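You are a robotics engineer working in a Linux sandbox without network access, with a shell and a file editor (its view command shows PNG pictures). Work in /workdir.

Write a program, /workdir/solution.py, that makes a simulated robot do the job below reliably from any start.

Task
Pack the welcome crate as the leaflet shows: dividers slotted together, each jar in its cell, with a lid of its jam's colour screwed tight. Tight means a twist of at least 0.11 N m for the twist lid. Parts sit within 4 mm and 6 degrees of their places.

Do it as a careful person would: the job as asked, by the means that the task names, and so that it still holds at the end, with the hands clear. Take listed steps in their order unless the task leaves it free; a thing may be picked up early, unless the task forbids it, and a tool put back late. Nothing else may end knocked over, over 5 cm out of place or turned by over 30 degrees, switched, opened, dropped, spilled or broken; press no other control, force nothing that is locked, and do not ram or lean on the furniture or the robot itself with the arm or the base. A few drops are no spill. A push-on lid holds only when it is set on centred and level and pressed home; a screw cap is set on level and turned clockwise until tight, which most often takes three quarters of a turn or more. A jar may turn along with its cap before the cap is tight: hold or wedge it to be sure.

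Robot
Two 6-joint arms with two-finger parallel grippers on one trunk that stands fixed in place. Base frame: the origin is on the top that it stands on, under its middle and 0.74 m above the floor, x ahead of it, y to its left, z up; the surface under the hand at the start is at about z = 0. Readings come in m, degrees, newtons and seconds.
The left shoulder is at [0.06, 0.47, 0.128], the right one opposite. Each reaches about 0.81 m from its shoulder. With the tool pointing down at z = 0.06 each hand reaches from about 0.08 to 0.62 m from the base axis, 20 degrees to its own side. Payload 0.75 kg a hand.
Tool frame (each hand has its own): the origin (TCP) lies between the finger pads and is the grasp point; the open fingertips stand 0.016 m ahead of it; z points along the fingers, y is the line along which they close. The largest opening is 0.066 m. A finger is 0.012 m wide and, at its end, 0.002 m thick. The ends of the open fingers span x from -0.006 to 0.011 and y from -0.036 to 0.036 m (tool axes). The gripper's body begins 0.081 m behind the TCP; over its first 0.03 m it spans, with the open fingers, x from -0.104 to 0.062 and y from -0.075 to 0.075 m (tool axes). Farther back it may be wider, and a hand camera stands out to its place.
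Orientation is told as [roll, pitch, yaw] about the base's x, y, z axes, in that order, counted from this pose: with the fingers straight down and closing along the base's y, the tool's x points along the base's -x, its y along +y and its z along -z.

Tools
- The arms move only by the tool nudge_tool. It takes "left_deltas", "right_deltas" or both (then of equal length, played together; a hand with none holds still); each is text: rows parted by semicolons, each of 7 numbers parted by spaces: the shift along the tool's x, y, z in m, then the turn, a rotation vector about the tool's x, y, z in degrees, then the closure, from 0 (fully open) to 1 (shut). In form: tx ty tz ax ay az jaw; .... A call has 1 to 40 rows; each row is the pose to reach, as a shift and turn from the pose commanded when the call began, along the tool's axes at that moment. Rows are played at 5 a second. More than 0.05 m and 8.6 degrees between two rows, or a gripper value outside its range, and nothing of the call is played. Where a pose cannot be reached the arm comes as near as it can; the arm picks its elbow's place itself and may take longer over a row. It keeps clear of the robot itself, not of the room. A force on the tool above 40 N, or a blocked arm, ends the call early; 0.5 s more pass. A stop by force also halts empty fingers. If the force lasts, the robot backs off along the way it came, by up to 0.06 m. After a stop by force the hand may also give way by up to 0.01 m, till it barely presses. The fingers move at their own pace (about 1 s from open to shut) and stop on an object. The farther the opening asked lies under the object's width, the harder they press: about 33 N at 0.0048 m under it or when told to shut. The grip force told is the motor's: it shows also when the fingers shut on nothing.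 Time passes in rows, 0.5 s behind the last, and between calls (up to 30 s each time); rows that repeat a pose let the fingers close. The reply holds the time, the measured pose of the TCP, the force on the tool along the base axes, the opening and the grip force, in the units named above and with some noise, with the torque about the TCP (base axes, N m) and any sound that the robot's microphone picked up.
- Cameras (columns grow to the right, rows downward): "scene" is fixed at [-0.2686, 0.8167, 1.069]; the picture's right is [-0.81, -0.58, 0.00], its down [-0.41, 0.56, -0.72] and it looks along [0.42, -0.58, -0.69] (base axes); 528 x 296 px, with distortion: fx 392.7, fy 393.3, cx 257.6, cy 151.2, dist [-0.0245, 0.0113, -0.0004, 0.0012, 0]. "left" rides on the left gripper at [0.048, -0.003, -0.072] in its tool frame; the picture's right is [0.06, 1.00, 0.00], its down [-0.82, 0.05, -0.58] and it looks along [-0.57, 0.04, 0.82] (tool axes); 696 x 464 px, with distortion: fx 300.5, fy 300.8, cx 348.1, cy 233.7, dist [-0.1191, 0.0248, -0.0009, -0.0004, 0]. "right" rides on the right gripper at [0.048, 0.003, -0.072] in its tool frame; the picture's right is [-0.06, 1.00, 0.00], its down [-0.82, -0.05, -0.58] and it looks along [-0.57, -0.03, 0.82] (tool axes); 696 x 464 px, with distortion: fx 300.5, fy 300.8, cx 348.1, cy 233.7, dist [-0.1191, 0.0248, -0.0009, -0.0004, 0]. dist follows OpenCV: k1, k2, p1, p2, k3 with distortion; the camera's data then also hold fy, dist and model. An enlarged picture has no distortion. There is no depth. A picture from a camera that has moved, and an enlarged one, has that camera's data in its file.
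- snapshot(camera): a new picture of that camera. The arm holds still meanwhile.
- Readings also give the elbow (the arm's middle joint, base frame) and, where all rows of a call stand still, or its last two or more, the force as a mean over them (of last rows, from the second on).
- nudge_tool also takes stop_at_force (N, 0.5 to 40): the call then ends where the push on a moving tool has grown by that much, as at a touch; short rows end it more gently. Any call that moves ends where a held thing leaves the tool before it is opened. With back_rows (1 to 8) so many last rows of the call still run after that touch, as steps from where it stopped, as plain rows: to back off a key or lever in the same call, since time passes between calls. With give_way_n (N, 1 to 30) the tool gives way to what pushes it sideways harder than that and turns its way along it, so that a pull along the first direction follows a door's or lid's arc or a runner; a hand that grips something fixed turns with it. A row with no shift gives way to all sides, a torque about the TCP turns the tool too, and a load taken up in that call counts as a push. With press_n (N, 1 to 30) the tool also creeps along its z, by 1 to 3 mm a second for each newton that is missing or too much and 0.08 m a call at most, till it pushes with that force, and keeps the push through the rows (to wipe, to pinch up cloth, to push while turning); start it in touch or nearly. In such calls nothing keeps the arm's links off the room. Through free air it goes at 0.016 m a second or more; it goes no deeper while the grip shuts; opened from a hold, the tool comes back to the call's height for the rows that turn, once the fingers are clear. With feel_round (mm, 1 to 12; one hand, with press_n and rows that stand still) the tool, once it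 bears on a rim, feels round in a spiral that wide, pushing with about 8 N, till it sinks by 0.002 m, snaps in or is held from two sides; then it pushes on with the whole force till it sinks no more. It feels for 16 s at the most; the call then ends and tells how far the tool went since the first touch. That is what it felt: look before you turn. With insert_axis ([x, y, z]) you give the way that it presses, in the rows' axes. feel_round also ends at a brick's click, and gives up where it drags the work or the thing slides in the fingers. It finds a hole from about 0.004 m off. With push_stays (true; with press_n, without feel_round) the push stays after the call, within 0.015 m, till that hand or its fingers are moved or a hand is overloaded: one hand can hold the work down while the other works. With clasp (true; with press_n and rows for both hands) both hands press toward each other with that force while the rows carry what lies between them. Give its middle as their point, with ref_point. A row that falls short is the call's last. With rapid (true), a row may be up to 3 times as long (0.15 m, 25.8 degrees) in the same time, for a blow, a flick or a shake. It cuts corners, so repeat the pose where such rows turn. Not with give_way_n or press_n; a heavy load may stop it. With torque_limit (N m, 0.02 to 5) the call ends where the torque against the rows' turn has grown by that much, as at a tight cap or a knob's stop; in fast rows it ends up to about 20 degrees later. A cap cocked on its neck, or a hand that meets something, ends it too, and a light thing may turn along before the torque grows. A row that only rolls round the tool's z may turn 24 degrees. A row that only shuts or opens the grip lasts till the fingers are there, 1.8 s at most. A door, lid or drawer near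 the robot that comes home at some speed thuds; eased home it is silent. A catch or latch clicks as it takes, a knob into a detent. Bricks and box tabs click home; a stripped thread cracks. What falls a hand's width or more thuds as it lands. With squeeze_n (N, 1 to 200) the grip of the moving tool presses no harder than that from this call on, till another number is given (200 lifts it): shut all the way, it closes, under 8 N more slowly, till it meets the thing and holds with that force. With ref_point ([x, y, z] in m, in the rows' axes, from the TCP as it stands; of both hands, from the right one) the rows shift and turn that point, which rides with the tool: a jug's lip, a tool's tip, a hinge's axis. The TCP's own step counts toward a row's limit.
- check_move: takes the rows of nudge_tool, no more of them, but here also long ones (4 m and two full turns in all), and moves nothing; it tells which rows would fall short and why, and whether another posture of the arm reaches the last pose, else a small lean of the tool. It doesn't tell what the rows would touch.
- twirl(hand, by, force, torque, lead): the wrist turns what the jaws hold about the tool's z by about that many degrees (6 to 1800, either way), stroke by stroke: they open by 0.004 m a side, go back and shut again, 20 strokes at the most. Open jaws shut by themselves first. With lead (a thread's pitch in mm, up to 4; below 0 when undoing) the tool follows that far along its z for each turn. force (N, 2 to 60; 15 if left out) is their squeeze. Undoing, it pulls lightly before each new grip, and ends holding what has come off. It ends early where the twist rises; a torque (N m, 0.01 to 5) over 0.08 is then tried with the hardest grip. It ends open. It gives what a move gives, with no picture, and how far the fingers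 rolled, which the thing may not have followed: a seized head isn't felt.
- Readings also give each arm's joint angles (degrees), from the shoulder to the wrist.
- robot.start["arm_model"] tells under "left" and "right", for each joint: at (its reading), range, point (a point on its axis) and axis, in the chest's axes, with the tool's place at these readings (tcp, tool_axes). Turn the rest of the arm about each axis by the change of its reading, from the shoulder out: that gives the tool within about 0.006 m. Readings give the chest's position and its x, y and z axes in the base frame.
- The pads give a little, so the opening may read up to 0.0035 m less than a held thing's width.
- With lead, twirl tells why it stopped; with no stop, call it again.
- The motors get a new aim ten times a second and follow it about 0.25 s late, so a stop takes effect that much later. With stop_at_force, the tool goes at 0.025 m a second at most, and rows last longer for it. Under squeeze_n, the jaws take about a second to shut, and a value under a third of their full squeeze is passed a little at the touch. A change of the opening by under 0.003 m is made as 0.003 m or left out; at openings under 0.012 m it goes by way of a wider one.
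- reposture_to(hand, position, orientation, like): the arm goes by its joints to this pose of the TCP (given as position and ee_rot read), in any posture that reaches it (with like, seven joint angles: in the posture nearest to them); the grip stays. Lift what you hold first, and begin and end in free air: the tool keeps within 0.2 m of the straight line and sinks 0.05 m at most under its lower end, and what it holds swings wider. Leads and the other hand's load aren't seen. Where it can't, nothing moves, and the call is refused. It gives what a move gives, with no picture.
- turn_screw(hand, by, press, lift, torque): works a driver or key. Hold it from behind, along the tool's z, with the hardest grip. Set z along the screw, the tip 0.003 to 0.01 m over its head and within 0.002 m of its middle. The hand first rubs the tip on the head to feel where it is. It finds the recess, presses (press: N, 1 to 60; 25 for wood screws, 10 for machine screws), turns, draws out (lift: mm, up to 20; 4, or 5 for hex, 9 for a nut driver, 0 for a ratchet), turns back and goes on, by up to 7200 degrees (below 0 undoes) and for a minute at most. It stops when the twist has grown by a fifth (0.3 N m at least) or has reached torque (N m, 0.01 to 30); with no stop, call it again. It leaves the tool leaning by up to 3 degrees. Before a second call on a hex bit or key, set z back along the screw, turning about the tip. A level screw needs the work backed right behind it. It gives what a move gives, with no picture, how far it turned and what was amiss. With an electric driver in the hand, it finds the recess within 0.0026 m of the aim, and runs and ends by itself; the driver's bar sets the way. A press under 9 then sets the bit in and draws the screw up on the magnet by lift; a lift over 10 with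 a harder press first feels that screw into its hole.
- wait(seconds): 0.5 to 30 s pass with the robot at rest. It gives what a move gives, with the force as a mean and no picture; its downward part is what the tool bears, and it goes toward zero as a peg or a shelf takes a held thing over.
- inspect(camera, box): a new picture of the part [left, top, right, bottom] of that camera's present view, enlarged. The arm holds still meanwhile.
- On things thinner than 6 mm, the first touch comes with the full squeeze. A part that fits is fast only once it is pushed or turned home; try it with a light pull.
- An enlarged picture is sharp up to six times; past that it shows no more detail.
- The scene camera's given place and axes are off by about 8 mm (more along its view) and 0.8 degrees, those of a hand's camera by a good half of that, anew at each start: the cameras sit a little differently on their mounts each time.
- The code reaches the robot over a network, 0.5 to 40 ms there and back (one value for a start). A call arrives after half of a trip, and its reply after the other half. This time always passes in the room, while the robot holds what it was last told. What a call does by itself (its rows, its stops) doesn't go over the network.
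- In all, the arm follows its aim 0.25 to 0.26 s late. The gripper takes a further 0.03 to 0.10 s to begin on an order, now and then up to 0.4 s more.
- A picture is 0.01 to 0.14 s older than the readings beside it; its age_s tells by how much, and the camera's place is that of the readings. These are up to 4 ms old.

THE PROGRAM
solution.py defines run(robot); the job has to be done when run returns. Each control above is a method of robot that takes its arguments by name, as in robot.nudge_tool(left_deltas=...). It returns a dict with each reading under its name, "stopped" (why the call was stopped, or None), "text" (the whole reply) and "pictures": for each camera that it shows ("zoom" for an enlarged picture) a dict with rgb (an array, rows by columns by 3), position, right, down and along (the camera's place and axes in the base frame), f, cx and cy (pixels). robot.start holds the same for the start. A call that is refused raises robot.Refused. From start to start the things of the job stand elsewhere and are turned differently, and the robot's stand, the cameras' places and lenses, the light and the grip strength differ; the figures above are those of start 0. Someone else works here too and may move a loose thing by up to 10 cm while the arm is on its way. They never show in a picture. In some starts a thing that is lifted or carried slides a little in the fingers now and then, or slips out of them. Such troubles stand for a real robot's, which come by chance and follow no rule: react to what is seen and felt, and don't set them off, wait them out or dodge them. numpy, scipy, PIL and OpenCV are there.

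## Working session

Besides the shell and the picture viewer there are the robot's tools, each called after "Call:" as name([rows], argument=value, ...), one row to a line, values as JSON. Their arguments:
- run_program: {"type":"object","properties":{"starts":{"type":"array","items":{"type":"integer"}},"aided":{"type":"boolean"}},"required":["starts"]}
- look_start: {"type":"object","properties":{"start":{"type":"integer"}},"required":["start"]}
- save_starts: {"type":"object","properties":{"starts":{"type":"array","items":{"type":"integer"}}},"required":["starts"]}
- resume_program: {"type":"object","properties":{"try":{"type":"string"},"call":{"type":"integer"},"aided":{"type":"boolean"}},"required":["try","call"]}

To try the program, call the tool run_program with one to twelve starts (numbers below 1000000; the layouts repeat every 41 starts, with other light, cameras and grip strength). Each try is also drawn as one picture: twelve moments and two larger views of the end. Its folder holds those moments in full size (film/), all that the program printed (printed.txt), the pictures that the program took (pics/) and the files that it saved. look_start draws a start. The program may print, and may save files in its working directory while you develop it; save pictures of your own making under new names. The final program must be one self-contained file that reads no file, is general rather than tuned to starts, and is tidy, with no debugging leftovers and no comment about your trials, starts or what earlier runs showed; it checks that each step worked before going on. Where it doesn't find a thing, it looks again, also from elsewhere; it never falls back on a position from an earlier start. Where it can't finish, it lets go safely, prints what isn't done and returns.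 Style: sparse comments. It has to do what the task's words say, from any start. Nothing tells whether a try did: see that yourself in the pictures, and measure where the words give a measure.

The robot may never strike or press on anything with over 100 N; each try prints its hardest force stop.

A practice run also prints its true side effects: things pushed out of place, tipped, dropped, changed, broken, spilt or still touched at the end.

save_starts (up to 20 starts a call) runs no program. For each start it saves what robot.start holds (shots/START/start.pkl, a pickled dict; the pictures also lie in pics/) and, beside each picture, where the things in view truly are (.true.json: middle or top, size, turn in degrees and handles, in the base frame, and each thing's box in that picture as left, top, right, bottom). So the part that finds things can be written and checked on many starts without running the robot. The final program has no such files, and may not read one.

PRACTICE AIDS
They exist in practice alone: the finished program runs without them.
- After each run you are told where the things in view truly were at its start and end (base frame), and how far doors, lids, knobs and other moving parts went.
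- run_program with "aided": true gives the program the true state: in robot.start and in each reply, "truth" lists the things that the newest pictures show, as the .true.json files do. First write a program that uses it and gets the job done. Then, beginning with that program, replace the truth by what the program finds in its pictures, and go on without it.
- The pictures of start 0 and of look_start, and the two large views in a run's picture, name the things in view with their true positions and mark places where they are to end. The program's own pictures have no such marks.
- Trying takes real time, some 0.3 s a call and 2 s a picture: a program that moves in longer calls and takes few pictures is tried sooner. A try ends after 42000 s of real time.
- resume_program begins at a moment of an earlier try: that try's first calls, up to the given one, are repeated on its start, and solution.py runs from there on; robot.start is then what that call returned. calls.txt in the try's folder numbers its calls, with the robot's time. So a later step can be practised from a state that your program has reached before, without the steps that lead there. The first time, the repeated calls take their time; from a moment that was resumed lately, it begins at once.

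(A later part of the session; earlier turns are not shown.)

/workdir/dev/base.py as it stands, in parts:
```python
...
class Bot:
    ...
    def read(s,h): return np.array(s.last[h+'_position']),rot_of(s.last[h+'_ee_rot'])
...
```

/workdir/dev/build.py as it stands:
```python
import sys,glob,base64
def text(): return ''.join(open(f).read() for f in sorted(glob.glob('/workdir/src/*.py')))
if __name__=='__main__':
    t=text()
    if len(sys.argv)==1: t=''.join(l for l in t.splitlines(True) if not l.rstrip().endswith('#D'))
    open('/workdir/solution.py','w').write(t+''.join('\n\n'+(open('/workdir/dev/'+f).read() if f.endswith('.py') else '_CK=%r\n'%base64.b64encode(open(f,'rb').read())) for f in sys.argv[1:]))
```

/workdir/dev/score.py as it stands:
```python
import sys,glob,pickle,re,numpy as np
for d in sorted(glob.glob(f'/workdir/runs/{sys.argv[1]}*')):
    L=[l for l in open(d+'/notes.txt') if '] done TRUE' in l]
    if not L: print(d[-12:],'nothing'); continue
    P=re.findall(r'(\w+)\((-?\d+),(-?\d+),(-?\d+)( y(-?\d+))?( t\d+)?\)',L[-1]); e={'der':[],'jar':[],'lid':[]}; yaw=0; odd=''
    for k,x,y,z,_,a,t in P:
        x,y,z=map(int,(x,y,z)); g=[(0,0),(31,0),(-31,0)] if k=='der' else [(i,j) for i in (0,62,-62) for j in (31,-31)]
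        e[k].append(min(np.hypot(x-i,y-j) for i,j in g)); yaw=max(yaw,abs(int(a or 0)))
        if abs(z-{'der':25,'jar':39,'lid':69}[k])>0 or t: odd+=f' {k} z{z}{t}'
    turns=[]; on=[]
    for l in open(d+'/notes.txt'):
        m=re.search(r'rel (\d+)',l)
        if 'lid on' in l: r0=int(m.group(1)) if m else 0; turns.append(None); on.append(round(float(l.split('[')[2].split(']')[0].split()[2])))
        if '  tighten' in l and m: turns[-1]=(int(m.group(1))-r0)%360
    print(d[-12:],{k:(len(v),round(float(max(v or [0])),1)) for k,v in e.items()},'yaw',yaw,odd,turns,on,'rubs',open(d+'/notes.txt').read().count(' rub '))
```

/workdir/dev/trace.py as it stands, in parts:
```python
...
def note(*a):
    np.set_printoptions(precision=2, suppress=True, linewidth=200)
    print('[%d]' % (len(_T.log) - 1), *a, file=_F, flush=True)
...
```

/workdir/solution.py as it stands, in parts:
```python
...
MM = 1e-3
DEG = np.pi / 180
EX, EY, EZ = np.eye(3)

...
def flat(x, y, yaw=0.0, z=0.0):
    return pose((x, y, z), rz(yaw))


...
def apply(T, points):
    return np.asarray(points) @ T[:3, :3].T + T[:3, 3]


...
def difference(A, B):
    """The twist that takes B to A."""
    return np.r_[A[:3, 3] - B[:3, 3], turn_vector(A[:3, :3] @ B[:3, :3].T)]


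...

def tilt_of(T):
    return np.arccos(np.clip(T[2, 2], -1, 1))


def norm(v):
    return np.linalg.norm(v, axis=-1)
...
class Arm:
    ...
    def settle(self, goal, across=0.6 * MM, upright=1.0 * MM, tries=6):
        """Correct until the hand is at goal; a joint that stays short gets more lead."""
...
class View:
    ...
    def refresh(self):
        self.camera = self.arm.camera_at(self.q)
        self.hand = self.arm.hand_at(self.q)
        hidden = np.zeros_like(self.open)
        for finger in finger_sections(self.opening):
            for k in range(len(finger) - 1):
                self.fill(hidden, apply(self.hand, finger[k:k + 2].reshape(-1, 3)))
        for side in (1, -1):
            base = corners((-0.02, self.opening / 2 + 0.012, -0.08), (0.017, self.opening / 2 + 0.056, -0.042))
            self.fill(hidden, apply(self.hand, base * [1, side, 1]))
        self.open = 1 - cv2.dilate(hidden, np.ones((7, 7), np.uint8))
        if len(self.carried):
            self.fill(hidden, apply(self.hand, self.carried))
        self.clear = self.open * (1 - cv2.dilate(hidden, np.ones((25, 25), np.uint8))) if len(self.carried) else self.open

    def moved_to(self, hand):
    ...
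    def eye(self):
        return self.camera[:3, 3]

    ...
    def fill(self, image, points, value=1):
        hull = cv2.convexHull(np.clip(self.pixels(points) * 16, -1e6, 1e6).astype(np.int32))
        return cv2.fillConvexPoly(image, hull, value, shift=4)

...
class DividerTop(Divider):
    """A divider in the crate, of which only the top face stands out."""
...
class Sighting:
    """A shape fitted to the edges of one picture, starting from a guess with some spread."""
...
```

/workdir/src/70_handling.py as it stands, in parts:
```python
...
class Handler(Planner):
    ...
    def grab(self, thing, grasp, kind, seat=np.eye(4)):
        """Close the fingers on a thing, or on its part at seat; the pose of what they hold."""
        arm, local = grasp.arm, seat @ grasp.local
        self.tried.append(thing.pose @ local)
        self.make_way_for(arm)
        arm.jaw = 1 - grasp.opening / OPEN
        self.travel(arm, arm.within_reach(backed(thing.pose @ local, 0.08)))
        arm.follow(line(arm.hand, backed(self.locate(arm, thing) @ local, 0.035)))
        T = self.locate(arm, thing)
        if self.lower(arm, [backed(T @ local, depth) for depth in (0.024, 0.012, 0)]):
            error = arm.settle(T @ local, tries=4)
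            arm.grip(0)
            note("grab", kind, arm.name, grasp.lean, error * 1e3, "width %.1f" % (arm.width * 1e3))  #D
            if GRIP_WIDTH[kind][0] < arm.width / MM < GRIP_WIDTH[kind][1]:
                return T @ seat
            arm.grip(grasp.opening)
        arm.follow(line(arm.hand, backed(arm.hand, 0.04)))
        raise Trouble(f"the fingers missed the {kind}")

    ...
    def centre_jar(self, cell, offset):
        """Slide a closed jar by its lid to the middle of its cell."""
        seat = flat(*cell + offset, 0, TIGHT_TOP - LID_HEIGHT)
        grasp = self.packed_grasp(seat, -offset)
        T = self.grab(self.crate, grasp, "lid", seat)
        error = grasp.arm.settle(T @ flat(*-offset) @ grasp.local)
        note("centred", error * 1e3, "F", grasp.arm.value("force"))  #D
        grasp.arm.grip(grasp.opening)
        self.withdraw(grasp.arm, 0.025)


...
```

```bash
cd /workdir && sed -n 1720,2375p solution.py | head -c 29500
```

```text
                        and self.allowed(grasp.arm, [crate.pose @ grasp.local] + hands)):
                    return grasp, crates[k], blockers
        return None


def rolled_to(arm, point, roll):
    """The upright hand at point, with about this roll of the wrist."""
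    return pose(point, hand_down(arm.heading(point) - roll))


# ---------------------------------------------------------------- taking and setting down

GRIP_WIDTH = {"jar": (38, 46), "tipped jar": (47, 55), "lid": (44, 51), "divider": (2, 8), "crate": (4, 10)}
RELEASE = {"jar": 0.054, "tipped jar": OPEN, "lid": 0.055, "divider": 0.022, "crate": 0.03}
IN_HAND = np.array([3 * MM, 1 * MM, 2.5 * MM, 1 * DEG, 3 * DEG, 1 * DEG])
IN_PLANE = np.array([15 * MM, 0.3 * MM, 15 * MM, 0.1 * DEG, 15 * DEG, 0.1 * DEG])
IN_CELL = np.array([3 * MM, 3 * MM, 1 * MM, 0.3 * DEG, 0.3 * DEG, 1])
LAG, SLIDE, GUIDED = 3.5 * MM, 20 * MM, {"jar": 12 * MM, "divider": 24 * MM}
SEEKING = np.array([(0, 0, 0), (0, 1, 0), (0, -1, 0), (1, 0, 0), (-1, 0, 0)]) * MM
SEATED_LID, THREAD = FLOOR + JAR_HEIGHT - 6 * MM, MM / (130 * DEG)
TIGHT_TOP = FLOOR + JAR_HEIGHT + 3.5 * MM
SNUG, TIGHT = 0.06, ((3, 0.18), (6, 0.145), (9, 0.115))


class Handler(Planner):
    """The single moves of the job, each aimed by a fresh look."""

    def __init__(self, robot):
        super().__init__(robot)
        self.free_twist = {}

    def lower(self, arm, poses):
        """Go down through the poses one by one; False where something holds the hand back."""
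        for T in poses:
            for _ in range(2):
                if not arm.follow([T]):
                    return False
                if arm.hand[2, 3] - T[2, 3] < LAG:
                    break
            else:
                return False
        return True

    def touch_down(self, arm):
        """Sink until what the hand holds bears on something."""
        for _ in range(3):
            before = arm.hand
            if not arm.press([before] * 2, 4) or before[2, 3] - arm.hand[2, 3] < 0.7 * MM:
                break

    def rub_in(self, arm, goal):
        """Bear down lightly over goal and move from side to side; where the hand sinks, go on down."""
        level = raised(goal, arm.hand[2, 3] - goal[2, 3])
        for offset in SEEKING[1:] * 2:
            if not arm.follow([shifted(level, rz(yaw_and_swing(goal[:3, :3])[0]) @ offset)] * 2, -EZ * 5):
                return
            if level[2, 3] - arm.hand[2, 3] > 2.5 * MM:
                self.lower(arm, line(arm.hand, raised(arm.hand, goal[2, 3] - arm.hand[2, 3]), 0.008))
                return

    def withdraw(self, arm, height):
        arm.follow(arm.rising(arm.hand, height))

    def locate(self, arm, thing):
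        """Look from where the hand is, and from above if that tells too little."""
        before, back = thing.pose, arm.hand
        view = self.picture(arm)
        found = self.measure(view, thing)
        if found is None or thing.sightings[-1].doubt[:2].max() > 1.2 * MM:
            if not thing.shape.period:
                thing.missed += 1
                if thing.missed > 2 or shows_gone(view, thing):
                    self.lose(thing)
                raise Trouble(f"the {thing.colour} {thing.kind} does not show where it was")
            found = self.overview(arm, thing)[1]
            if apart(found, before) < 0.012:
                self.travel(arm, back)
        if norm(difference(found, before) * [1, 1, 0, 0, 0, 0.1]) > 0.012:
            raise Trouble(f"the {thing.kind} has been moved")
        return found

    def grab(self, thing, grasp, kind, seat=np.eye(4)):
        """Close the fingers on a thing, or on its part at seat; the pose of what they hold."""
        arm, local = grasp.arm, seat @ grasp.local
        self.tried.append(thing.pose @ local)
        self.make_way_for(arm)
        arm.jaw = 1 - grasp.opening / OPEN
        self.travel(arm, arm.within_reach(backed(thing.pose @ local, 0.08)))
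        arm.follow(line(arm.hand, backed(self.locate(arm, thing) @ local, 0.035)))
        T = self.locate(arm, thing)
        if self.lower(arm, [backed(T @ local, depth) for depth in (0.024, 0.012, 0)]):
            error = arm.settle(T @ local, tries=4)
            arm.grip(0)
            if GRIP_WIDTH[kind][0] < arm.width / MM < GRIP_WIDTH[kind][1]:
                return T @ seat
            arm.grip(grasp.opening)
        arm.follow(line(arm.hand, backed(arm.hand, 0.04)))
        raise Trouble(f"the fingers missed the {kind}")

    def lift(self, grasp, shape, T, height):
        arm = grasp.arm
        held = inverse(arm.hand) @ T
        held[1, 3] -= apply(held, grasp.point * [0, 0, 1])[1]
        grasp.shape, self.hold = shape, grasp
        arm.held_width, arm.load = arm.width, 1.8 * ("jar" in shape.kind)
        self.holding(held)
        arm.follow([arm.within_reach(P) for P in line(arm.hand, raised(arm.hand, height), 0.01)])
        if shape.kind == "lid":
            self.follow_lid(self.picture(arm))

    def holding(self, held):
        self.hold.local = inverse(held)
        self.hold.arm.carried = apply(held, bulk(self.hold.shape))

    def follow_lid(self, view):
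        """Keep track of a held lid, which may shift in the fingers; whether the picture shows it."""
        for depth in (0, 5 * MM, -5 * MM):
            guess = raised(inverse(self.hold.local), depth)
            sighting = Sighting(view.moved_to(np.eye(4)), self.hold.shape, guess, IN_HAND, 3 * MM)
            if sighting.agrees > 0.55:
                self.holding(sighting.pose)
                return True
        return False

    def find_dropped_divider(self):
        """Look whether it has fallen back into its slot."""
        rack, slot = self.only("rack"), 1 - len(self.contents.dividers)
        single = Rack({slot: DIVIDER_PLACES[len(self.contents.dividers)][0]})
        for arm in sorted(self.arms, key=lambda arm: norm(arm.shoulder - rack.place)):
            for T in self.overview_poses(arm, rack)[:2]:
                arm.jaw = 0.0
                self.travel(arm, T)
                sighting = Sighting(self.picture(arm), single, rack.pose, NEARBY, 8 * MM)
                if sighting.agrees > 0.6 and apart(sighting.pose, rack.pose) < 0.015:
                    return self.stock.holds.update(single.holds)
        raise Trouble("a divider has been dropped")

    def take_divider(self, place):
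        if len(self.stock.holds) + len(self.contents.dividers) < len(DIVIDER_PLACES):
            self.find_dropped_divider()
        slot = max(self.stock.holds)
        shape, rack = Divider(self.stock.holds[slot]), self.only("rack")
        for grasp in self.divider_grasps(slot):
            T = rack.pose @ in_slot(slot) @ grasp.local
            if (self.placements(grasp, shape, self.crate.pose @ place, [self.crate], 0.07)
                    and self.allowed(grasp.arm, [backed(T, 0.06), T])):
                T = self.grab(rack, grasp, "divider", in_slot(slot))
                del self.stock.holds[slot]
                self.world.move(rack, rack.pose)
                return self.lift(grasp, shape, T, 0.05)
        raise Trouble("no hand can bring the divider to the crate")

    def take(self, thing, grasp):
        T = self.grab(thing, grasp, thing.kind)
        self.world.retire(thing)
        self.room.vacate(thing.place)
        self.lift(grasp, thing.shape, T, 0.025)

    def take_tipped(self, thing):
        grasp = self.tipped_grasp(thing)
        self.take(thing, grasp)
        if grasp.lean:
            grasp.shape, grasp.local = Jar(thing.colour), inverse(TippedJar.upright) @ grasp.local

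    def let_go(self, height=0.03):
        arm = self.hold.arm
        arm.empty()
        arm.grip(max(RELEASE[self.hold.shape.kind], arm.width + 7.5 * MM))
        self.hold = None
        self.withdraw(arm, height)

    def held_pose(self):
        return self.hold.arm.hand @ inverse(self.hold.local)

    def rests_at(self, height):
        """The held thing bears on something this high, which tells how deep it lies in the fingers."""
        excess = self.held_pose()[2, 3] - height
        if abs(excess) < SLIDE:
            self.holding(inverse(self.hold.arm.hand) @ raised(self.held_pose(), -excess))

    def set_aside(self, takers, crate_way=()):
        """Stand the held thing on a free spot of the table."""
        hold, arm = self.hold, self.hold.arm
        T = self.spare_place(hold, hold.shape, takers, crate_way=crate_way)[0]
        if T is None:
            raise Trouble(f"there is no room to put the {hold.shape.kind} down")
        self.room.forget(T[:3, 3], 0.04, 1)
        T = self.placement(hold, hold.shape, T, (), 0.025)
        self.travel(arm, raised(T @ hold.local, 0.025))
        if hold.shape.kind == "lid":
            self.follow_lid(self.picture(arm))
        self.lower(arm, [raised(T @ hold.local, height) for height in (0.016, 0.008, 0.002)])
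        self.touch_down(arm)
        if self.held_pose()[2, 3] > 8 * MM:
            raise Trouble("something is in the way on the table")
        self.world.things.append(Thing(hold.shape, self.held_pose()))
        self.let_go()

    def drag(self, grasp, goal):
        """Slide the crate over the table by one of its walls."""
        arm, crate = grasp.arm, self.crate
        T = self.grab(crate, grasp, "crate")
        local = inverse(T) @ arm.hand
        if arm.follow([P @ local for P in line(T, goal, 0.008)]):
            arm.settle(goal @ local, 2 * MM, 2 * MM)
        T = arm.hand @ inverse(local)
        self.room.vacate(crate.place, 0.11)
        self.world.move(crate, flat(*T[:2, 3], yaw_of(T)))
        arm.grip(RELEASE["crate"])
        self.withdraw(arm, 0.04)
        arm.jaw = 0.0
        self.overview(arm, crate)

    def hover(self, place, rise, height):
        """Bring the held thing over its place in the crate; that place, as seen from there."""
        hold, arm, crate = self.hold, self.hold.arm, self.crate
        local = inverse(crate.pose) @ self.placement(hold, hold.shape, crate.pose @ place, [crate], rise)
        self.tried.append(crate.pose @ local @ hold.local)
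        self.travel(arm, arm.within_reach(raised(self.tried[-1], height)))
        return self.locate(arm, crate) @ local

    def guided(self):
        """Whether the held thing is so deep in the crate that it can be let go."""
        return self.held_pose()[2, 3] < FLOOR + GUIDED[self.hold.shape.kind]

    def confirm_seat(self, place):
        """Let go if the held thing has reached its place."""
        hold, arm, crate = self.hold, self.hold.arm, self.crate
        if self.guided():
            self.touch_down(arm)
            view = self.picture(arm)
            self.world.move(crate, crate.pose)
            found = self.measure(view, crate)
            seat = inverse(crate.pose if found is None else found) @ self.held_pose()
            if apart(seat, place) < 8 * MM:
                return self.let_go(0.05)
        hold.knocks += 1
        self.withdraw(arm, 0.08 - self.held_pose()[2, 3])
        raise Trouble(f"the {hold.shape.kind} did not go home")

    def level_divider(self, place):
        """Stand the held divider on a wall: that sets it level and tells how deep it hangs."""
        hold, arm = self.hold, self.hold.arm
        for side in (1, -1):
            rim = pose(np.r_[side * place[:2, 1] * (CRATE_HALF - WALL / 2), CRATE_HEIGHT], place[:3, :3])
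            if self.placements(hold, hold.shape, self.crate.pose @ rim, [self.crate], 0.03):
                T = self.hover(rim, 0.03, 0.035) @ hold.local
                self.lower(arm, [raised(T, height * MM) for height in (22, 14, 7, 2)])
                self.touch_down(arm)
                self.rests_at(CRATE_HEIGHT)
                return self.withdraw(arm, 0.03)

    def show_divider(self):
        """Hold the divider up to the other hand's camera, to see how it lies in the fingers."""
        hold, arm, viewer = self.hold, self.hold.arm, self.free_arms()[0]
        self.travel(arm, self.placement(hold, hold.shape, flat(0.3, 0, 0, 0.13), (), 0) @ hold.local)
        self.parked.discard(viewer)
        viewer.jaw = 0.0
        self.go(viewer, pose((0.3, 0.2 * arm.side, 0.2), hand_down(-arm.side * np.pi / 2, 20 * DEG)))
        view, T = self.picture(viewer), arm.hand @ inverse(hold.planned)
        clear = view.fill(view.open.copy(), apply(arm.hand, finger_sections(0.012).reshape(-1, 3)), 0)
        starts = [T @ pose(hold.point, ry(pitch * DEG)) @ pose(np.array([x, 0, z]) * MM - hold.point)
                  for x, z, pitch in product((-5, 5), (-3, -12), range(-18, 19, 9))]
        best = max((Sighting(view, hold.shape, T, IN_PLANE, 8 * MM, start, clear) for start in starts),
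                   key=lambda sighting: sighting.agrees)
        if best.agrees > 0.6:
            self.holding(inverse(arm.hand) @ best.pose)

    def insert_divider(self, place):
        """Dip one end in, bring it against the wall, level the divider and slide it down."""
        hold, arm = self.hold, self.hold.arm
        if hold.knocks:
            self.level_divider(place)
            self.show_divider()
        aside = self.crate.pose[:3, :3] @ place[:3, :3] @ SEEKING[max(hold.knocks - 1, 0) % len(SEEKING)] * 2
        seat = shifted(self.hover(place, 0.07, 0.075), aside)

        def at(x, low, high, side):
            slope = ry(side * np.arcsin((high - low) * MM / hold.shape.length))
            return seat @ pose((side * x * MM, 0, (low + high) / 2 * MM - FLOOR), slope) @ hold.local

        dip = hold.shape.length / MM / 10
        side = max((1, -1), key=lambda side: arm.margin(at(-4, 56, 56 + dip, side)))
        first, *entry = [at(*step, side) for step in (
            (-4, 56, 56 + dip), (-4, 41, 41 + dip), (2, 41, 41 + dip), (2, 41, 41 + dip / 2), (2, 40, 40))]
        descent = [at(2, height, height, side) for height in (32, 24, 16, 8)]
        arm.follow(line(arm.hand, first))
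        arm.settle(first)
        try:
            if self.lower(arm, entry) and not self.lower(arm, descent) and not self.guided():
                self.rub_in(arm, descent[-1])
            self.confirm_seat(place)
        except Slipped:
            self.let_go(0.05)
        return place @ flat(0, 0, np.pi * (seat[:3, 0] @ (self.crate.pose @ place)[:3, 0] < 0))

    def press_home(self, grasp, seat):
        """Press on the middle of a divider with the shut fingers; its pose in the crate after that."""
        arm, R = grasp.arm, grasp.planned[:3, :3]
        tips = finger_sections(0)[:, 0].reshape(-1, 3) @ R.T
        for share in (0, 1 / 3, 1):
            spot = np.r_[grasp.point[:2] * share - tips[:, :2].mean(0), DIVIDER_HEIGHT - tips[:, 2].min()]
            local = seat @ pose(spot, R)
            if np.isfinite(self.rate(arm, self.crate.pose @ local, hand_points(0), [self.crate], 0.045)):
                break
        arm.jaw = 0.0
        T = self.overview(arm, self.crate)[1] @ local
        arm.jaw = 1.0
        self.travel(arm, raised(T, 0.045))
        arm.settle(raised(T, 0.042), upright=2 * MM)
        if not self.lower(arm, line(raised(T, 0.042), T, 0.007)):
            self.rub_in(arm, T)
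        self.touch_down(arm)
        height = arm.hand[2, 3] - T[2, 3]
        self.withdraw(arm, 0.025)
        return raised(seat, height * (height > LAG))

    def insert_jar(self, cell):
        hold, arm = self.hold, self.hold.arm
        place = flat(*cell, 0, FLOOR)
        seat = self.hover(place, 0.05, 0.075) @ hold.local
        for offset in SEEKING * (2 + hold.knocks % 2 * 2):
            T = shifted(seat, self.crate.pose[:3, :3] @ offset)
            arm.follow(line(arm.hand, raised(T, 0.048)))
            arm.settle(raised(T, 0.048), upright=2 * MM)
            self.lower(arm, [raised(T, height * MM) for height in (40, 32, 22, 11, 2)])
            if self.guided():
                break
            self.withdraw(arm, FLOOR + 0.048 - self.held_pose()[2, 3])
        self.confirm_seat(place)
        return place

    def aim_lid(self, cell, roll):
        """Look past the held lid at its jar; the pose in which the lid rests on the neck."""
        hold, arm = self.hold, self.hold.arm
        jar = self.crate.pose @ flat(*cell, 0, FLOOR)
        yaw = arm.heading(jar[:3, 3]) - roll - yaw_and_swing(hold.local[:3, :3])[0]
        points = np.r_[hand_points(arm.width), arm.carried]
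        for extra in np.array([0, 70, 140]) * DEG:
            above = flat(*jar[:2, 3], yaw - extra, SEATED_LID + 0.05) @ hold.local
            looks = [arm.within_reach(above @ pose((-0.018, side * 0.058, 0))) for side in (1, -1)]
            looks = [(min(arm.margin(T), self.gap([T], points) * 5), T) for T in looks]
            for _, T in sorted((look for look in looks if look[0] > DEG), key=lambda look: -look[0]):
                self.travel(arm, T)
                view = self.picture(arm)
                self.follow_lid(view)
                sighting = in_cell(view, Jar(jam_of(cell)), jar)
                if sighting.agrees > 0.7 and sighting.doubt[:2].max() < 1.2 * MM:
                    seat = flat(*apply(sighting.pose, EZ * JAR_HEIGHT)[:2], yaw, SEATED_LID)
                    return shifted(seat, SEEKING[hold.knocks % len(SEEKING)] * 1.5)
            self.overview(arm, self.crate)
            if apart(jar, self.crate.pose @ flat(*cell)) > 4 * MM:
                break
        raise Trouble("the jar does not show where it was")

    def set_on_neck(self, seat):
        hold, arm = self.hold, self.hold.arm
        arm.settle(raised(seat @ hold.local, 0.013), upright=2 * MM)
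        self.lower(arm, [raised(seat @ hold.local, height * MM) for height in (8, 4, 0)])
        arm.press([seat @ hold.local] * 2, 4)
        if self.held_pose()[2, 3] > SEATED_LID + LAG:
            allowance = 4.5 * MM if self.follow_lid(self.picture(arm)) else 9 * MM
            if self.held_pose()[2, 3] > SEATED_LID + allowance:
                hold.knocks += 1
                self.withdraw(arm, 0.03)
                raise Trouble("the lid did not go onto the neck")
        if self.held_pose()[2, 3] > SEATED_LID + 2 * MM:
            self.rests_at(SEATED_LID)

    def screw_on(self, cell):
        """Set the lid on its jar and run it down, short of tight; its place in the crate and the angle."""
        hold, arm = self.hold, self.hold.arm
        first, last = self.free_rolls(arm, apply(self.crate.pose, (*cell, 0.083)))
        first = max(first, min(-132 * DEG, last - 255 * DEG))
        seat = self.aim_lid(cell, first)
        arm.follow(line(arm.hand, raised(seat @ hold.local, 0.013)))
        turns, twists = np.arange(6 * DEG, min(last - first, 255 * DEG), 6 * DEG), []
        with suppress(Slipped):
            self.set_on_neck(seat)
            for angles in np.array_split(turns, 6):
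                moved = arm.press([seat @ flat(0, 0, -a, -a * THREAD) @ hold.local for a in angles], 5)
                twists.append(arm.twist())
                if not moved or twists[-1] > twists[0] + 0.07:
                    break
        self.free_twist[arm] = min(np.median(twists or 0.08), 0.08)
        self.let_go(SEATED_LID + 0.02 - self.held_pose()[2, 3])
        return apply(inverse(self.crate.pose), seat[:3, 3]), turns[-1] * len(twists) / 6

    def tighten(self, arm, centre, done):
        """Bear on the lid with the fingertips, so that the jar stays put, and twist it tight."""
        point = apply(self.crate.pose, centre) * [1, 1, 0] + EZ * (TIGHT_TOP + TIP)
        first, last = self.free_rolls(arm, point)
        first, force, twists = max(first, last - 200 * DEG), 12, []
        start = rolled_to(arm, point, first)
        for _ in range(6):
            arm.jaw = 1 - 0.037 / OPEN
            if apart(arm.hand, start) > 0.02 or arm.adrift:
                self.travel(arm, raised(start, 0.016))
            arm.follow(arm.arc(arm.hand, raised(start, 0.016)))
            arm.settle(raised(start, 0.009), upright=2 * MM)
            arm.follow([raised(start, 3 * MM), start])
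            moved, roll = arm.press([start] * 2, force), first
            on_top = abs(arm.hand[2, 3] - point[2]) < 4.5 * MM
            while moved and on_top and roll < last - 7 * DEG and not is_tight(twists):
                step = min((24 if done < 230 * DEG and not twists else 8) * DEG, last - roll)
                moved = arm.press([rolled_to(arm, point, roll + step * k / 2) for k in (1, 2, 2)], force)
                if moved:
                    roll, done = roll + step, done + step
                    twists.append(arm.twist() - self.free_twist[arm])
                    if np.mean(twists[-2:]) < SNUG:
                        twists = []
                    if len(twists) > 2 and abs(arm.value("force")[2]) < 25:
                        force += 2 * (force < 15)
            self.withdraw(arm, 0.02)
            if is_tight(twists):
                return
            force = np.clip(force + (2 if moved else -3), 9, 18)
        raise Trouble("the lid would not go tight")

    def jar_offsets(self):
        """For each cell, how far its closed jar stands from the middle."""
        arm = min(self.arms, key=lambda arm: (arm in self.parked, norm(arm.shoulder - self.crate.place)))
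        arm.jaw, offsets = 0.0, {}
        for choice in range(4):
            view, crate = self.overview(arm, self.crate, choice)
            for cell in self.contents.lids:
                seat = crate @ flat(*cell, 0, TIGHT_TOP - LID_HEIGHT)
                sighting = Sighting(view, PackedLid(jam_of(cell)), seat, IN_CELL * [1, 1, 0.3, 1, 1, 1], 5 * MM)
                if sighting.agrees > 0.6 - 0.05 * choice and sighting.seen > 0.5:
                    offsets.setdefault(cell, apply(inverse(seat), sighting.pose[:3, 3])[:2])
            if len(offsets) == len(self.contents.lids):
                return offsets
        raise Trouble("not every lid shows in its place")

    def centre_jar(self, cell, offset):
        """Slide a closed jar by its lid to the middle of its cell."""
        seat = flat(*cell + offset, 0, TIGHT_TOP - LID_HEIGHT)
        grasp = self.packed_grasp(seat, -offset)
        T = self.grab(self.crate, grasp, "lid", seat)
        error = grasp.arm.settle(T @ flat(*-offset) @ grasp.local)
        grasp.arm.grip(grasp.opening)
        self.withdraw(grasp.arm, 0.025)


def is_tight(twists):
    """Whether a turn has met a high twist; the more steps in a row met some, the less will do."""
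    return any(len(twists) >= steps and np.mean(twists[-steps // 3 - 2:]) > twist for steps, twist in TIGHT)


def jam_of(cell):
    return next(jam for jam in JAMS if cell in CELLS[jam])


def in_cell(view, jar, guess):
    sighting = Sighting(view, jar, guess, IN_CELL, 4 * MM, clear=view.clear)
    return sighting


def sits_at(view, shape, T):
    """Whether the picture shows this part packed, at T."""
    if shape.kind == "lid":
        rim = apply(T, ring(0.02, FLOOR + JAR_HEIGHT - T[2, 3])[0])
        shown = view.shows(rim)
        return shown.sum() > 16 and view.likeness(shape.look, view.pixels(rim))[shown].mean() > 0.5
    if shape.kind == "jar":
        sighting = in_cell(view, shape, T)
        shown = sighting.agrees > 0.6 or shape.confirmed(view, sighting.pose)
    else:
        sighting = Sighting(view, DividerTop(shape.length), T, np.array([MM, MM, MM / 2, 0.2 * DEG, 0.2 * DEG, 3 * DEG]), 3 * MM)
        shown = sighting.agrees > 0.45 and abs(difference(sighting.pose, T)[5]) < 6 * DEG
    return shown and apart(sighting.pose, T) < 4.5 * MM


# ---------------------------------------------------------------- the job

ATTEMPTS, PLAY = 10, 2.6 * MM


class Packer(Handler):
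    """Goes through the leaflet's steps, and takes up again any that did not work."""

    def __init__(self, robot):
        super().__init__(robot)
        self.staged_at, self.loose_lid, self.unchecked = None, None, None
        self.unfound, self.centred = [], False

    def open_cells(self, kind, jam):
        return [cell for cell in CELLS[jam] if cell not in getattr(self.contents, kind + "s")]

    def missing(self):
        names = [kind for kind in ("crate", "rack")[:1 + bool(self.stock.holds)] if not self.world.of(kind)]
        held = self.hold and (self.hold.shape.kind, self.hold.shape.colour)
        for kind, jam in product(("jar", "lid"), JAMS):
            known = self.world.of(kind, jam) + self.world.of(f"tipped {kind}", jam)
            if len(known) + (held in ((kind, jam), (f"tipped {kind}", jam))) < len(self.open_cells(kind, jam)):
                names.append(f"{jam} {kind}")
        return names

    def take_stock(self, needed):
        """Search for what is missing. A part that is needed only later does not hold up the job."""
        def wanted():
            return [name for name in self.missing() if name in ("crate", "rack", needed) or name not in self.unfound]

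        self.search(wanted)
        self.unfound = self.missing()
        if wanted():
            raise Trouble("not found: " + ", ".join(wanted()))

    def stage_crate(self):
        """Slide the crate to where the arms can work in it, unless it stands well enough."""
        crate = self.crate
        if self.staged_at is not None and norm(difference(crate.pose, self.staged_at) * [1, 1, 0, 0, 0, .1]) < 0.03:
            return
        if not self.contents.jars and len(self.contents.dividers) != 2:
            facings = np.array([crate.pose, crate.pose @ flat(0, 0, np.pi)])
            crate.pose = facings[self.staging_costs(facings).argmin()]
        plan = self.plan_drag()
        if plan:
            grasp, goal, blockers = plan
            if blockers and self.hold:
                return
            for thing in blockers:
                self.take(thing, self.plan_round(thing, None)[0])
                self.set_aside(self.arms, line(crate.pose, goal, 0.02))
            self.drag(grasp, goal)
        self.staged_at = crate.pose

    def pack_divider(self, place):
        if not self.hold:
            self.take_divider(place)
        self.unchecked = self.hold, self.insert_divider(place)
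        self.contents.dividers.append(place)

    def fetch(self, kind, jam):
        """Get a jar or lid into a hand that can bring it to a cell; that cell."""
        for _ in range(6):
            if self.hold:
                shape = self.hold.shape
                wanted = (shape.kind, shape.colour) == (kind, jam)
                cells = sorted(self.open_cells(kind, jam), key=lambda cell: cell != self.hold.cell)
                if wanted and self.goes_straight(self.hold, shape, cells[0]):
                    return cells[0]
                self.set_aside(self.takers(cells[0]) if wanted else self.arms)
            if self.world.of("tipped jar"):
                self.take_tipped(self.only("tipped jar"))
                continue
            costs = self.pairing_costs(self.crate.pose[None], kind, jam)
            pairs = min(costs, key=lambda pairs: costs[pairs][0])
            thing, cell = max(pairs, key=lambda pair: self.world.things.index(pair[0]))
            grasp = self.plan_round(thing, cell)[0]
            grasp.cell = cell
            self.take(thing, grasp)
        raise Trouble(f"no hand can bring the {jam} {kind} to its cell")

    def pack_jar(self, jam):
        cell = self.fetch("jar", jam)
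        self.unchecked = self.hold, self.insert_jar(cell)
        self.contents.jars.append(cell)

    def pack_lid(self, jam):
        cell = self.fetch("lid", jam)
        grasp = self.hold
        self.loose_lid = grasp.arm, *self.screw_on(cell)
        self.unchecked = grasp, flat(*cell)
        self.contents.lids.append(cell)

    def tighten_lid(self):
        self.tighten(*self.loose_lid)
        self.loose_lid = None

    def check(self):
        """Look whether the part put in last sits in its place, and take it up again if not."""
        grasp, seat = self.unchecked
        shape = grasp.shape
        if shape.kind == "divider":
            seat = self.press_home(grasp, seat)
        grasp.arm.jaw = 0.0
        looks = (self.overview(grasp.arm, self.crate, choice) for choice in range(4))
        sits = seat[2, 3] < FLOOR + LAG and any(sits_at(view, shape, crate @ seat) for view, crate in looks)
        if not sits and shape.kind == "divider":
            grasp.local, grasp.knocks = grasp.planned, grasp.knocks + 1
            self.lift(grasp, shape, self.grab(self.crate, grasp, "divider", seat), 0.075)
        self.unchecked = None
        if not sits:
            getattr(self.contents, shape.kind + "s").pop()
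            self.room.forget(self.crate.place, 0.3, 30)
            raise Trouble(f"the {shape.kind} does not sit in its place")

    def centre_jars(self):
        """Tightening may have pushed jars aside."""
        for _ in range(3):
            strays = [(cell, offset) for cell, offset in self.jar_offsets().items() if norm(offset) > PLAY]
            self.centred = not strays
            if self.centred:
                return
            for stray in strays:
                self.centre_jar(*stray)
        raise Trouble("a jar does not stay in the middle of its cell")

    def steps(self):
        """What is left to do, in the leaflet's order."""
        steps = [("tightening the lid", self.tighten_lid)] * bool(self.loose_lid)
        steps += [("checking the last part", self.check)] * bool(self.unchecked)
        steps += [("long divider" if length == LONG else "short divider", self.pack_divider, place)
                  for length, place in DIVIDER_PLACES[len(self.contents.dividers):]]
        steps += [(f"{jam}
```

```bash
cd /workdir && sed -n 2280,2375p solution.py; awk 'length>110{print NR": "$0}' solution.py; grep -n "#" solution.py | grep -v -- "-----"
```

```text
        cell = self.fetch("lid", jam)
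        grasp = self.hold
        self.loose_lid = grasp.arm, *self.screw_on(cell)
        self.unchecked = grasp, flat(*cell)
        self.contents.lids.append(cell)

    def tighten_lid(self):
        self.tighten(*self.loose_lid)
        self.loose_lid = None

    def check(self):
        """Look whether the part put in last sits in its place, and take it up again if not."""
        grasp, seat = self.unchecked
        shape = grasp.shape
        if shape.kind == "divider":
            seat = self.press_home(grasp, seat)
        grasp.arm.jaw = 0.0
        looks = (self.overview(grasp.arm, self.crate, choice) for choice in range(4))
        sits = seat[2, 3] < FLOOR + LAG and any(sits_at(view, shape, crate @ seat) for view, crate in looks)
        if not sits and shape.kind == "divider":
            grasp.local, grasp.knocks = grasp.planned, grasp.knocks + 1
            self.lift(grasp, shape, self.grab(self.crate, grasp, "divider", seat), 0.075)
        self.unchecked = None
        if not sits:
            getattr(self.contents, shape.kind + "s").pop()
            self.room.forget(self.crate.place, 0.3, 30)
            raise Trouble(f"the {shape.kind} does not sit in its place")

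    def centre_jars(self):
        """Tightening may have pushed jars aside."""
        for _ in range(3):
            strays = [(cell, offset) for cell, offset in self.jar_offsets().items() if norm(offset) > PLAY]
            self.centred = not strays
            if self.centred:
                return
            for stray in strays:
                self.centre_jar(*stray)
        raise Trouble("a jar does not stay in the middle of its cell")

    def steps(self):
        """What is left to do, in the leaflet's order."""
        steps = [("tightening the lid", self.tighten_lid)] * bool(self.loose_lid)
        steps += [("checking the last part", self.check)] * bool(self.unchecked)
        steps += [("long divider" if length == LONG else "short divider", self.pack_divider, place)
                  for length, place in DIVIDER_PLACES[len(self.contents.dividers):]]
        steps += [(f"{jam} jar", self.pack_jar, jam) for jam in JAMS for _ in self.open_cells("jar", jam)]
        steps += [(f"{jam} lid", self.pack_lid, jam) for jam in JAMS for _ in self.open_cells("lid", jam)]
        return steps + [("centring the jars", self.centre_jars)] * (not self.centred)

    def attempt(self, name, step, *arguments):
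        try:
            step(*arguments)
            return True
        except (Trouble, ValueError, cv2.error) as trouble:
            print(f"{name}: {trouble}")
            self.staged_at = None
            if self.hold and not self.hold.arm.held_width:
                self.room.forget(self.hold.arm.hand[:3, 3], 0.2, 30)
                self.hold = None
            return False

    def advance(self, name, step, *arguments):
        self.take_stock(name)
        if not self.unchecked:
            self.stage_crate()
        step(*arguments)

    def pack(self):
        failures, left = 0, len(self.steps())
        while self.steps() and failures < ATTEMPTS:
            name, *step = self.steps()[0]
            failures += not self.attempt(name, self.advance, name, *step)
            if len(self.steps()) < left:
                failures, left, self.tried = 0, len(self.steps()), []

    def finish(self):
        """Put down what is still held, and take the hands away."""
        for _ in range(5):
            if self.hold:
                self.attempt("putting down", self.set_aside, self.arms)
        for arm in self.arms:
            self.attempt("parking", self.park, arm)


def run(robot):
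    packer = Packer(robot)
    if any(packer.attempt("looking round", packer.survey) for _ in range(2)):
        packer.pack()
    packer.finish()
    undone = [name for name, *_ in packer.steps()]
    print("Not done: " + ", ".join(undone) if undone else "The crate is packed.")
311:         return "would fall short" not in self.link.call("check_move", **self.rows(poses, unwound=True))["text"]
478:             base = corners((-0.02, self.opening / 2 + 0.012, -0.08), (0.017, self.opening / 2 + 0.056, -0.042))
483:         self.clear = self.open * (1 - cv2.dilate(hidden, np.ones((25, 25), np.uint8))) if len(self.carried) else self.open
753:         return joined((points + side * 2.8 * MM, along, np.tile(side, (len(points), 1))) for side in (EY, -EY))
790:                 parts.append((points, along, normal * np.sign(normal @ (a - finger[:2].mean((0, 1))))[:, None]))
842:         profile = sum(view.contrast(self.shape.edge, lines + tangent[:, None] * d) for d in (-1.2, 0, 1.2)) / 3
912:             if 6 * MM < radius < 36 * MM and in_range(view, point) and all(norm(point - p) > 12 * MM for p in found):
1032:             pull = prior * np.r_[np.concatenate([a.calibration for a in self.arms]), np.zeros(3 * len(things))]
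1126:         gaps = [from_block(points, thing.pose @ flat(0, slot * RACK_PITCH), (length / 2, THICK / 2), CRATE_HEIGHT)
1183:             score = ahead * (cv2.filter2D(1 - self.bare, -1, inner / inner.sum(), borderType=cv2.BORDER_CONSTANT)
1184:                              * cv2.filter2D(self.bare, -1, outer / outer.sum(), borderType=cv2.BORDER_CONSTANT))
1464: CELLS = {jam: [(column * PITCH, side * PITCH / 2) for side in (1, -1)] for column, jam in zip((-1, 0, 1), JAMS)}
1560:                   for arm, (yaw, side), lean in product(self.free_arms(), ((0, -1), (np.pi, 1)), (0, 35, 40, 45, 50))]
1566:             if ((not grasp.lean or self.spare_place(upright, Jar(thing.colour), self.arms, [thing])[0] is not None)
1585:         points = np.r_[hand_points(0.022 if shape.kind == "divider" else 0.054), apply(inverse(grasp.local), bulk(shape))]
1623:         cost = (strain(spare) + strain(own) + np.maximum(0.075 - room, 0) * 200 + np.maximum(0.12 - body, 0) * 100
1679:                 total = total + np.min([g.cost + strain(g.arm.slack(crates[:, :3] @ w)) for g, w in wrists], 0)
1683:         walls = [((x, np.sign(y) * (CRATE_HALF[1] - WALL / 2)), 0, (x, y)) for x, y in sum(CELLS.values(), [])]
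1684:         walls += [((np.sign(x) * (CRATE_HALF[0] - WALL / 2), y), np.pi / 2, (x, y)) for _, _, (x, y) in walls if x]
1686:                   for arm, (point, yaw, cell), flip, lean in product(self.free_arms(), walls, (0, np.pi), (0, 15, -15))
1696:         crates = np.array([flat(*crate.place[:2] + shift[:2], yaw_of(crate.pose) + shift[2]) for shift in shifts])
2147:                 sighting = Sighting(view, PackedLid(jam_of(cell)), seat, IN_CELL * [1, 1, 0.3, 1, 1, 1], 5 * MM)
2188:         sighting = Sighting(view, DividerTop(shape.length), T, np.array([MM, MM, MM / 2, 0.2 * DEG, 0.2 * DEG, 3 * DEG]), 3 * MM)
2214:             if len(known) + (held in ((kind, jam), (f"tipped {kind}", jam))) < len(self.open_cells(kind, jam)):
2221:             return [name for name in self.missing() if name in ("crate", "rack", needed) or name not in self.unfound]
2231:         if self.staged_at is not None and norm(difference(crate.pose, self.staged_at) * [1, 1, 0, 0, 0, .1]) < 0.03:
129:# Calibration of an arm: joint offsets, sag of shoulder and elbow, shift of the base,
130:# the camera's shift and turn on the hand, and the tilt of the base.
422:# Cross sections of a finger: z, x from, x to, and y from, y to beyond the half opening.
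428:# Hue from, hue to, least saturation, least brightness, and a typical colour.
438:# Mixes of red, green and blue that tell a thing from a ground other than the table.
1216:# Postures of the right arm, mirrored for the left: heading, reach, roll, lean, height.
```

```bash
cd /workdir/dev && grep -n "tilt_of\|\bEX\b" ../src/*.py trace.py resume.py r3.py score.py | cut -c1-150; cat > /tmp/t1.py <<'EOF'
import sys; sys.path.insert(0,'/workdir/dev')
import glob
def sub(a,b):
    hits=[f for f in glob.glob('/workdir/src/*.py') if a in open(f).read()]
    assert len(hits)==1 and open(hits[0]).read().count(a)==1,(a,hits)
    s=open(hits[0]).read(); open(hits[0],'w').write(s.replace(a,b))
sub("EX, EY, EZ = np.eye(3)","EY, EZ = np.eye(3)[1:]")
sub('''def tilt_of(T):
    return np.arccos(np.clip(T[2, 2], -1, 1))


''','')
sub("            error = arm.settle(T @ local, tries=4)\n","            arm.settle(T @ local, tries=4)\n")
sub("grasp.lean, error * 1e3,","grasp.lean, difference(T @ local, arm.hand)[:3] * 1e3,")
sub("        error = grasp.arm.settle(T @ flat(*-offset) @ grasp.local)\n","        grasp.arm.settle(T @ flat(*-offset) @ grasp.local)\n")
sub('note("centred", error * 1e3,','note("centred",')
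sub('''        if len(self.carried):
            self.fill(hidden, apply(self.hand, self.carried))
        self.clear = self.open * (1 - cv2.dilate(hidden, np.ones((25, 25), np.uint8))) if len(self.carried) else self.open
''','''        self.clear = self.open
        if len(self.carried):
            self.fill(hidden, apply(self.hand, self.carried))
            self.clear = self.open * (1 - cv2.dilate(hidden, np.ones((25, 25), np.uint8)))
''')
sub('''        sighting = Sighting(view, DividerTop(shape.length), T, np.array([MM, MM, MM / 2, 0.2 * DEG, 0.2 * DEG, 3 * DEG]), 3 * MM)
''','''        sighting = Sighting(view, DividerTop(shape.length), T, IN_GUIDES, 3 * MM)
''')
sub('''IN_CELL = np''','''IN_GUIDES = np.array([1 * MM, 1 * MM, 0.5 * MM, 0.2 * DEG, 0.2 * DEG, 3 * DEG])
IN_CELL = np''')
s=open('/workdir/src/70_handling.py').read()
i=s.index("    sighting = Sighting(view, jar, guess, IN_CELL"); j=s.index("    return sighting\n",i)+len("    return sighting\n")
open('/workdir/src/70_handling.py','w').write(s[:i]+"    return Sighting(view, jar, guess, IN_CELL, 4 * MM, clear=view.clear)\n"+s[j:])
sub("(Trouble, ValueError, cv2.error)","(Trouble, ValueError, LookupError, cv2.error)")
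EOF
python /tmp/t1.py && cd .. && python dev/build.py && python dev/lint.py && for n in $(awk 'length>112{print NR}' solution.py); do sed -n "$((n-1)),$((n+1))p" solution.py; echo ...; done
```

```text
../src/00_head.py:16:EX, EY, EZ = np.eye(3)
../src/00_head.py:96:def tilt_of(T):
../src/70_handling.py:265:        d = difference(best.pose, T); note("shown", best.agrees, best.seen, d[:3] * 1e3, d[4] / DEG, best.doubt[[0, 2]] * 1e
unused top run 2361
unused local confirmed view 627
unused local confirmed T 627
unused local outline eye 748
longest [(113, 1180), (114, 1123), (114, 1620), (114, 1693), (115, 1563), (115, 1681), (116, 2228), (117, 909), (117, 2218), (118, 1557), (119, 1683), (122, 1582)]
            radius *= (point - view.eye) @ view.camera[:3, 2] / view.focal[0]
            if 6 * MM < radius < 36 * MM and in_range(view, point) and all(norm(point - p) > 12 * MM for p in found):
                found.append(point)
...
    if thing.kind == "rack":
        gaps = [from_block(points, thing.pose @ flat(0, slot * RACK_PITCH), (length / 2, THICK / 2), CRATE_HEIGHT)
                for slot, length in thing.shape.holds.items()]
...
            inner, outer = (front * (depth * side > 0) * (depth * side < 0.02) for side in (-1, 1))
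            score = ahead * (cv2.filter2D(1 - self.bare, -1, inner / inner.sum(), borderType=cv2.BORDER_CONSTANT)
                             * cv2.filter2D(self.bare, -1, outer / outer.sum(), borderType=cv2.BORDER_CONSTANT))
...
        grasps = [Grasp(arm, EZ * JAR_RADIUS, yaw, side * lean, OPEN)
                  for arm, (yaw, side), lean in product(self.free_arms(), ((0, -1), (np.pi, 1)), (0, 35, 40, 45, 50))]
        for grasp in grasps:
...
            upright.local = inverse(TippedJar.upright) @ grasp.local
            if ((not grasp.lean or self.spare_place(upright, Jar(thing.colour), self.arms, [thing])[0] is not None)
                    and self.allowed(grasp.arm, [backed(T, 0.06), T])):
...
        """The poses for a held thing at T that its symmetry allows, best first."""
        points = np.r_[hand_points(0.022 if shape.kind == "divider" else 0.054), apply(inverse(grasp.local), bulk(shape))]
        poses = [T @ flat(0, 0, yaw) for yaw in PLACING_YAWS.get(shape.kind, YAWS)]
...
        own = grasp.arm.slack(wrist_over(spots, shape.high[2] + 0.04)) + abs(grasp.lean) * 3 * MM
        cost = (strain(spare) + strain(own) + np.maximum(0.075 - room, 0) * 200 + np.maximum(0.12 - body, 0) * 100
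                + norm(spots - self.crate.place) * 5 + 1000 * (room < 0.042))
...
        walls = [((x, np.sign(y) * (CRATE_HALF[1] - WALL / 2)), 0, (x, y)) for x, y in sum(CELLS.values(), [])]
        walls += [((np.sign(x) * (CRATE_HALF[0] - WALL / 2), y), np.pi / 2, (x, y)) for _, _, (x, y) in walls if x]
        grasps = [Grasp(arm, np.r_[point, 0.028], yaw + flip, lean, 0.03)
...
        grasps = [Grasp(arm, np.r_[point, 0.028], yaw + flip, lean, 0.03)
                  for arm, (point, yaw, cell), flip, lean in product(self.free_arms(), walls, (0, np.pi), (0, 15, -15))
                  if cell not in self.contents.jars]
...
        shifts = np.array(list(product(*[np.arange(-0.2, 0.201, 0.01)] * 2, np.arange(-90, 91, 15) * DEG)))
        crates = np.array([flat(*crate.place[:2] + shift[:2], yaw_of(crate.pose) + shift[2]) for shift in shifts])
        blocking = np.zeros((len(loose), len(shifts)), bool)
...
        def wanted():
            return [name for name in self.missing() if name in ("crate", "rack", needed) or name not in self.unfound]

...
        crate = self.crate
        if self.staged_at is not None and norm(difference(crate.pose, self.staged_at) * [1, 1, 0, 0, 0, .1]) < 0.03:
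            return
...
```

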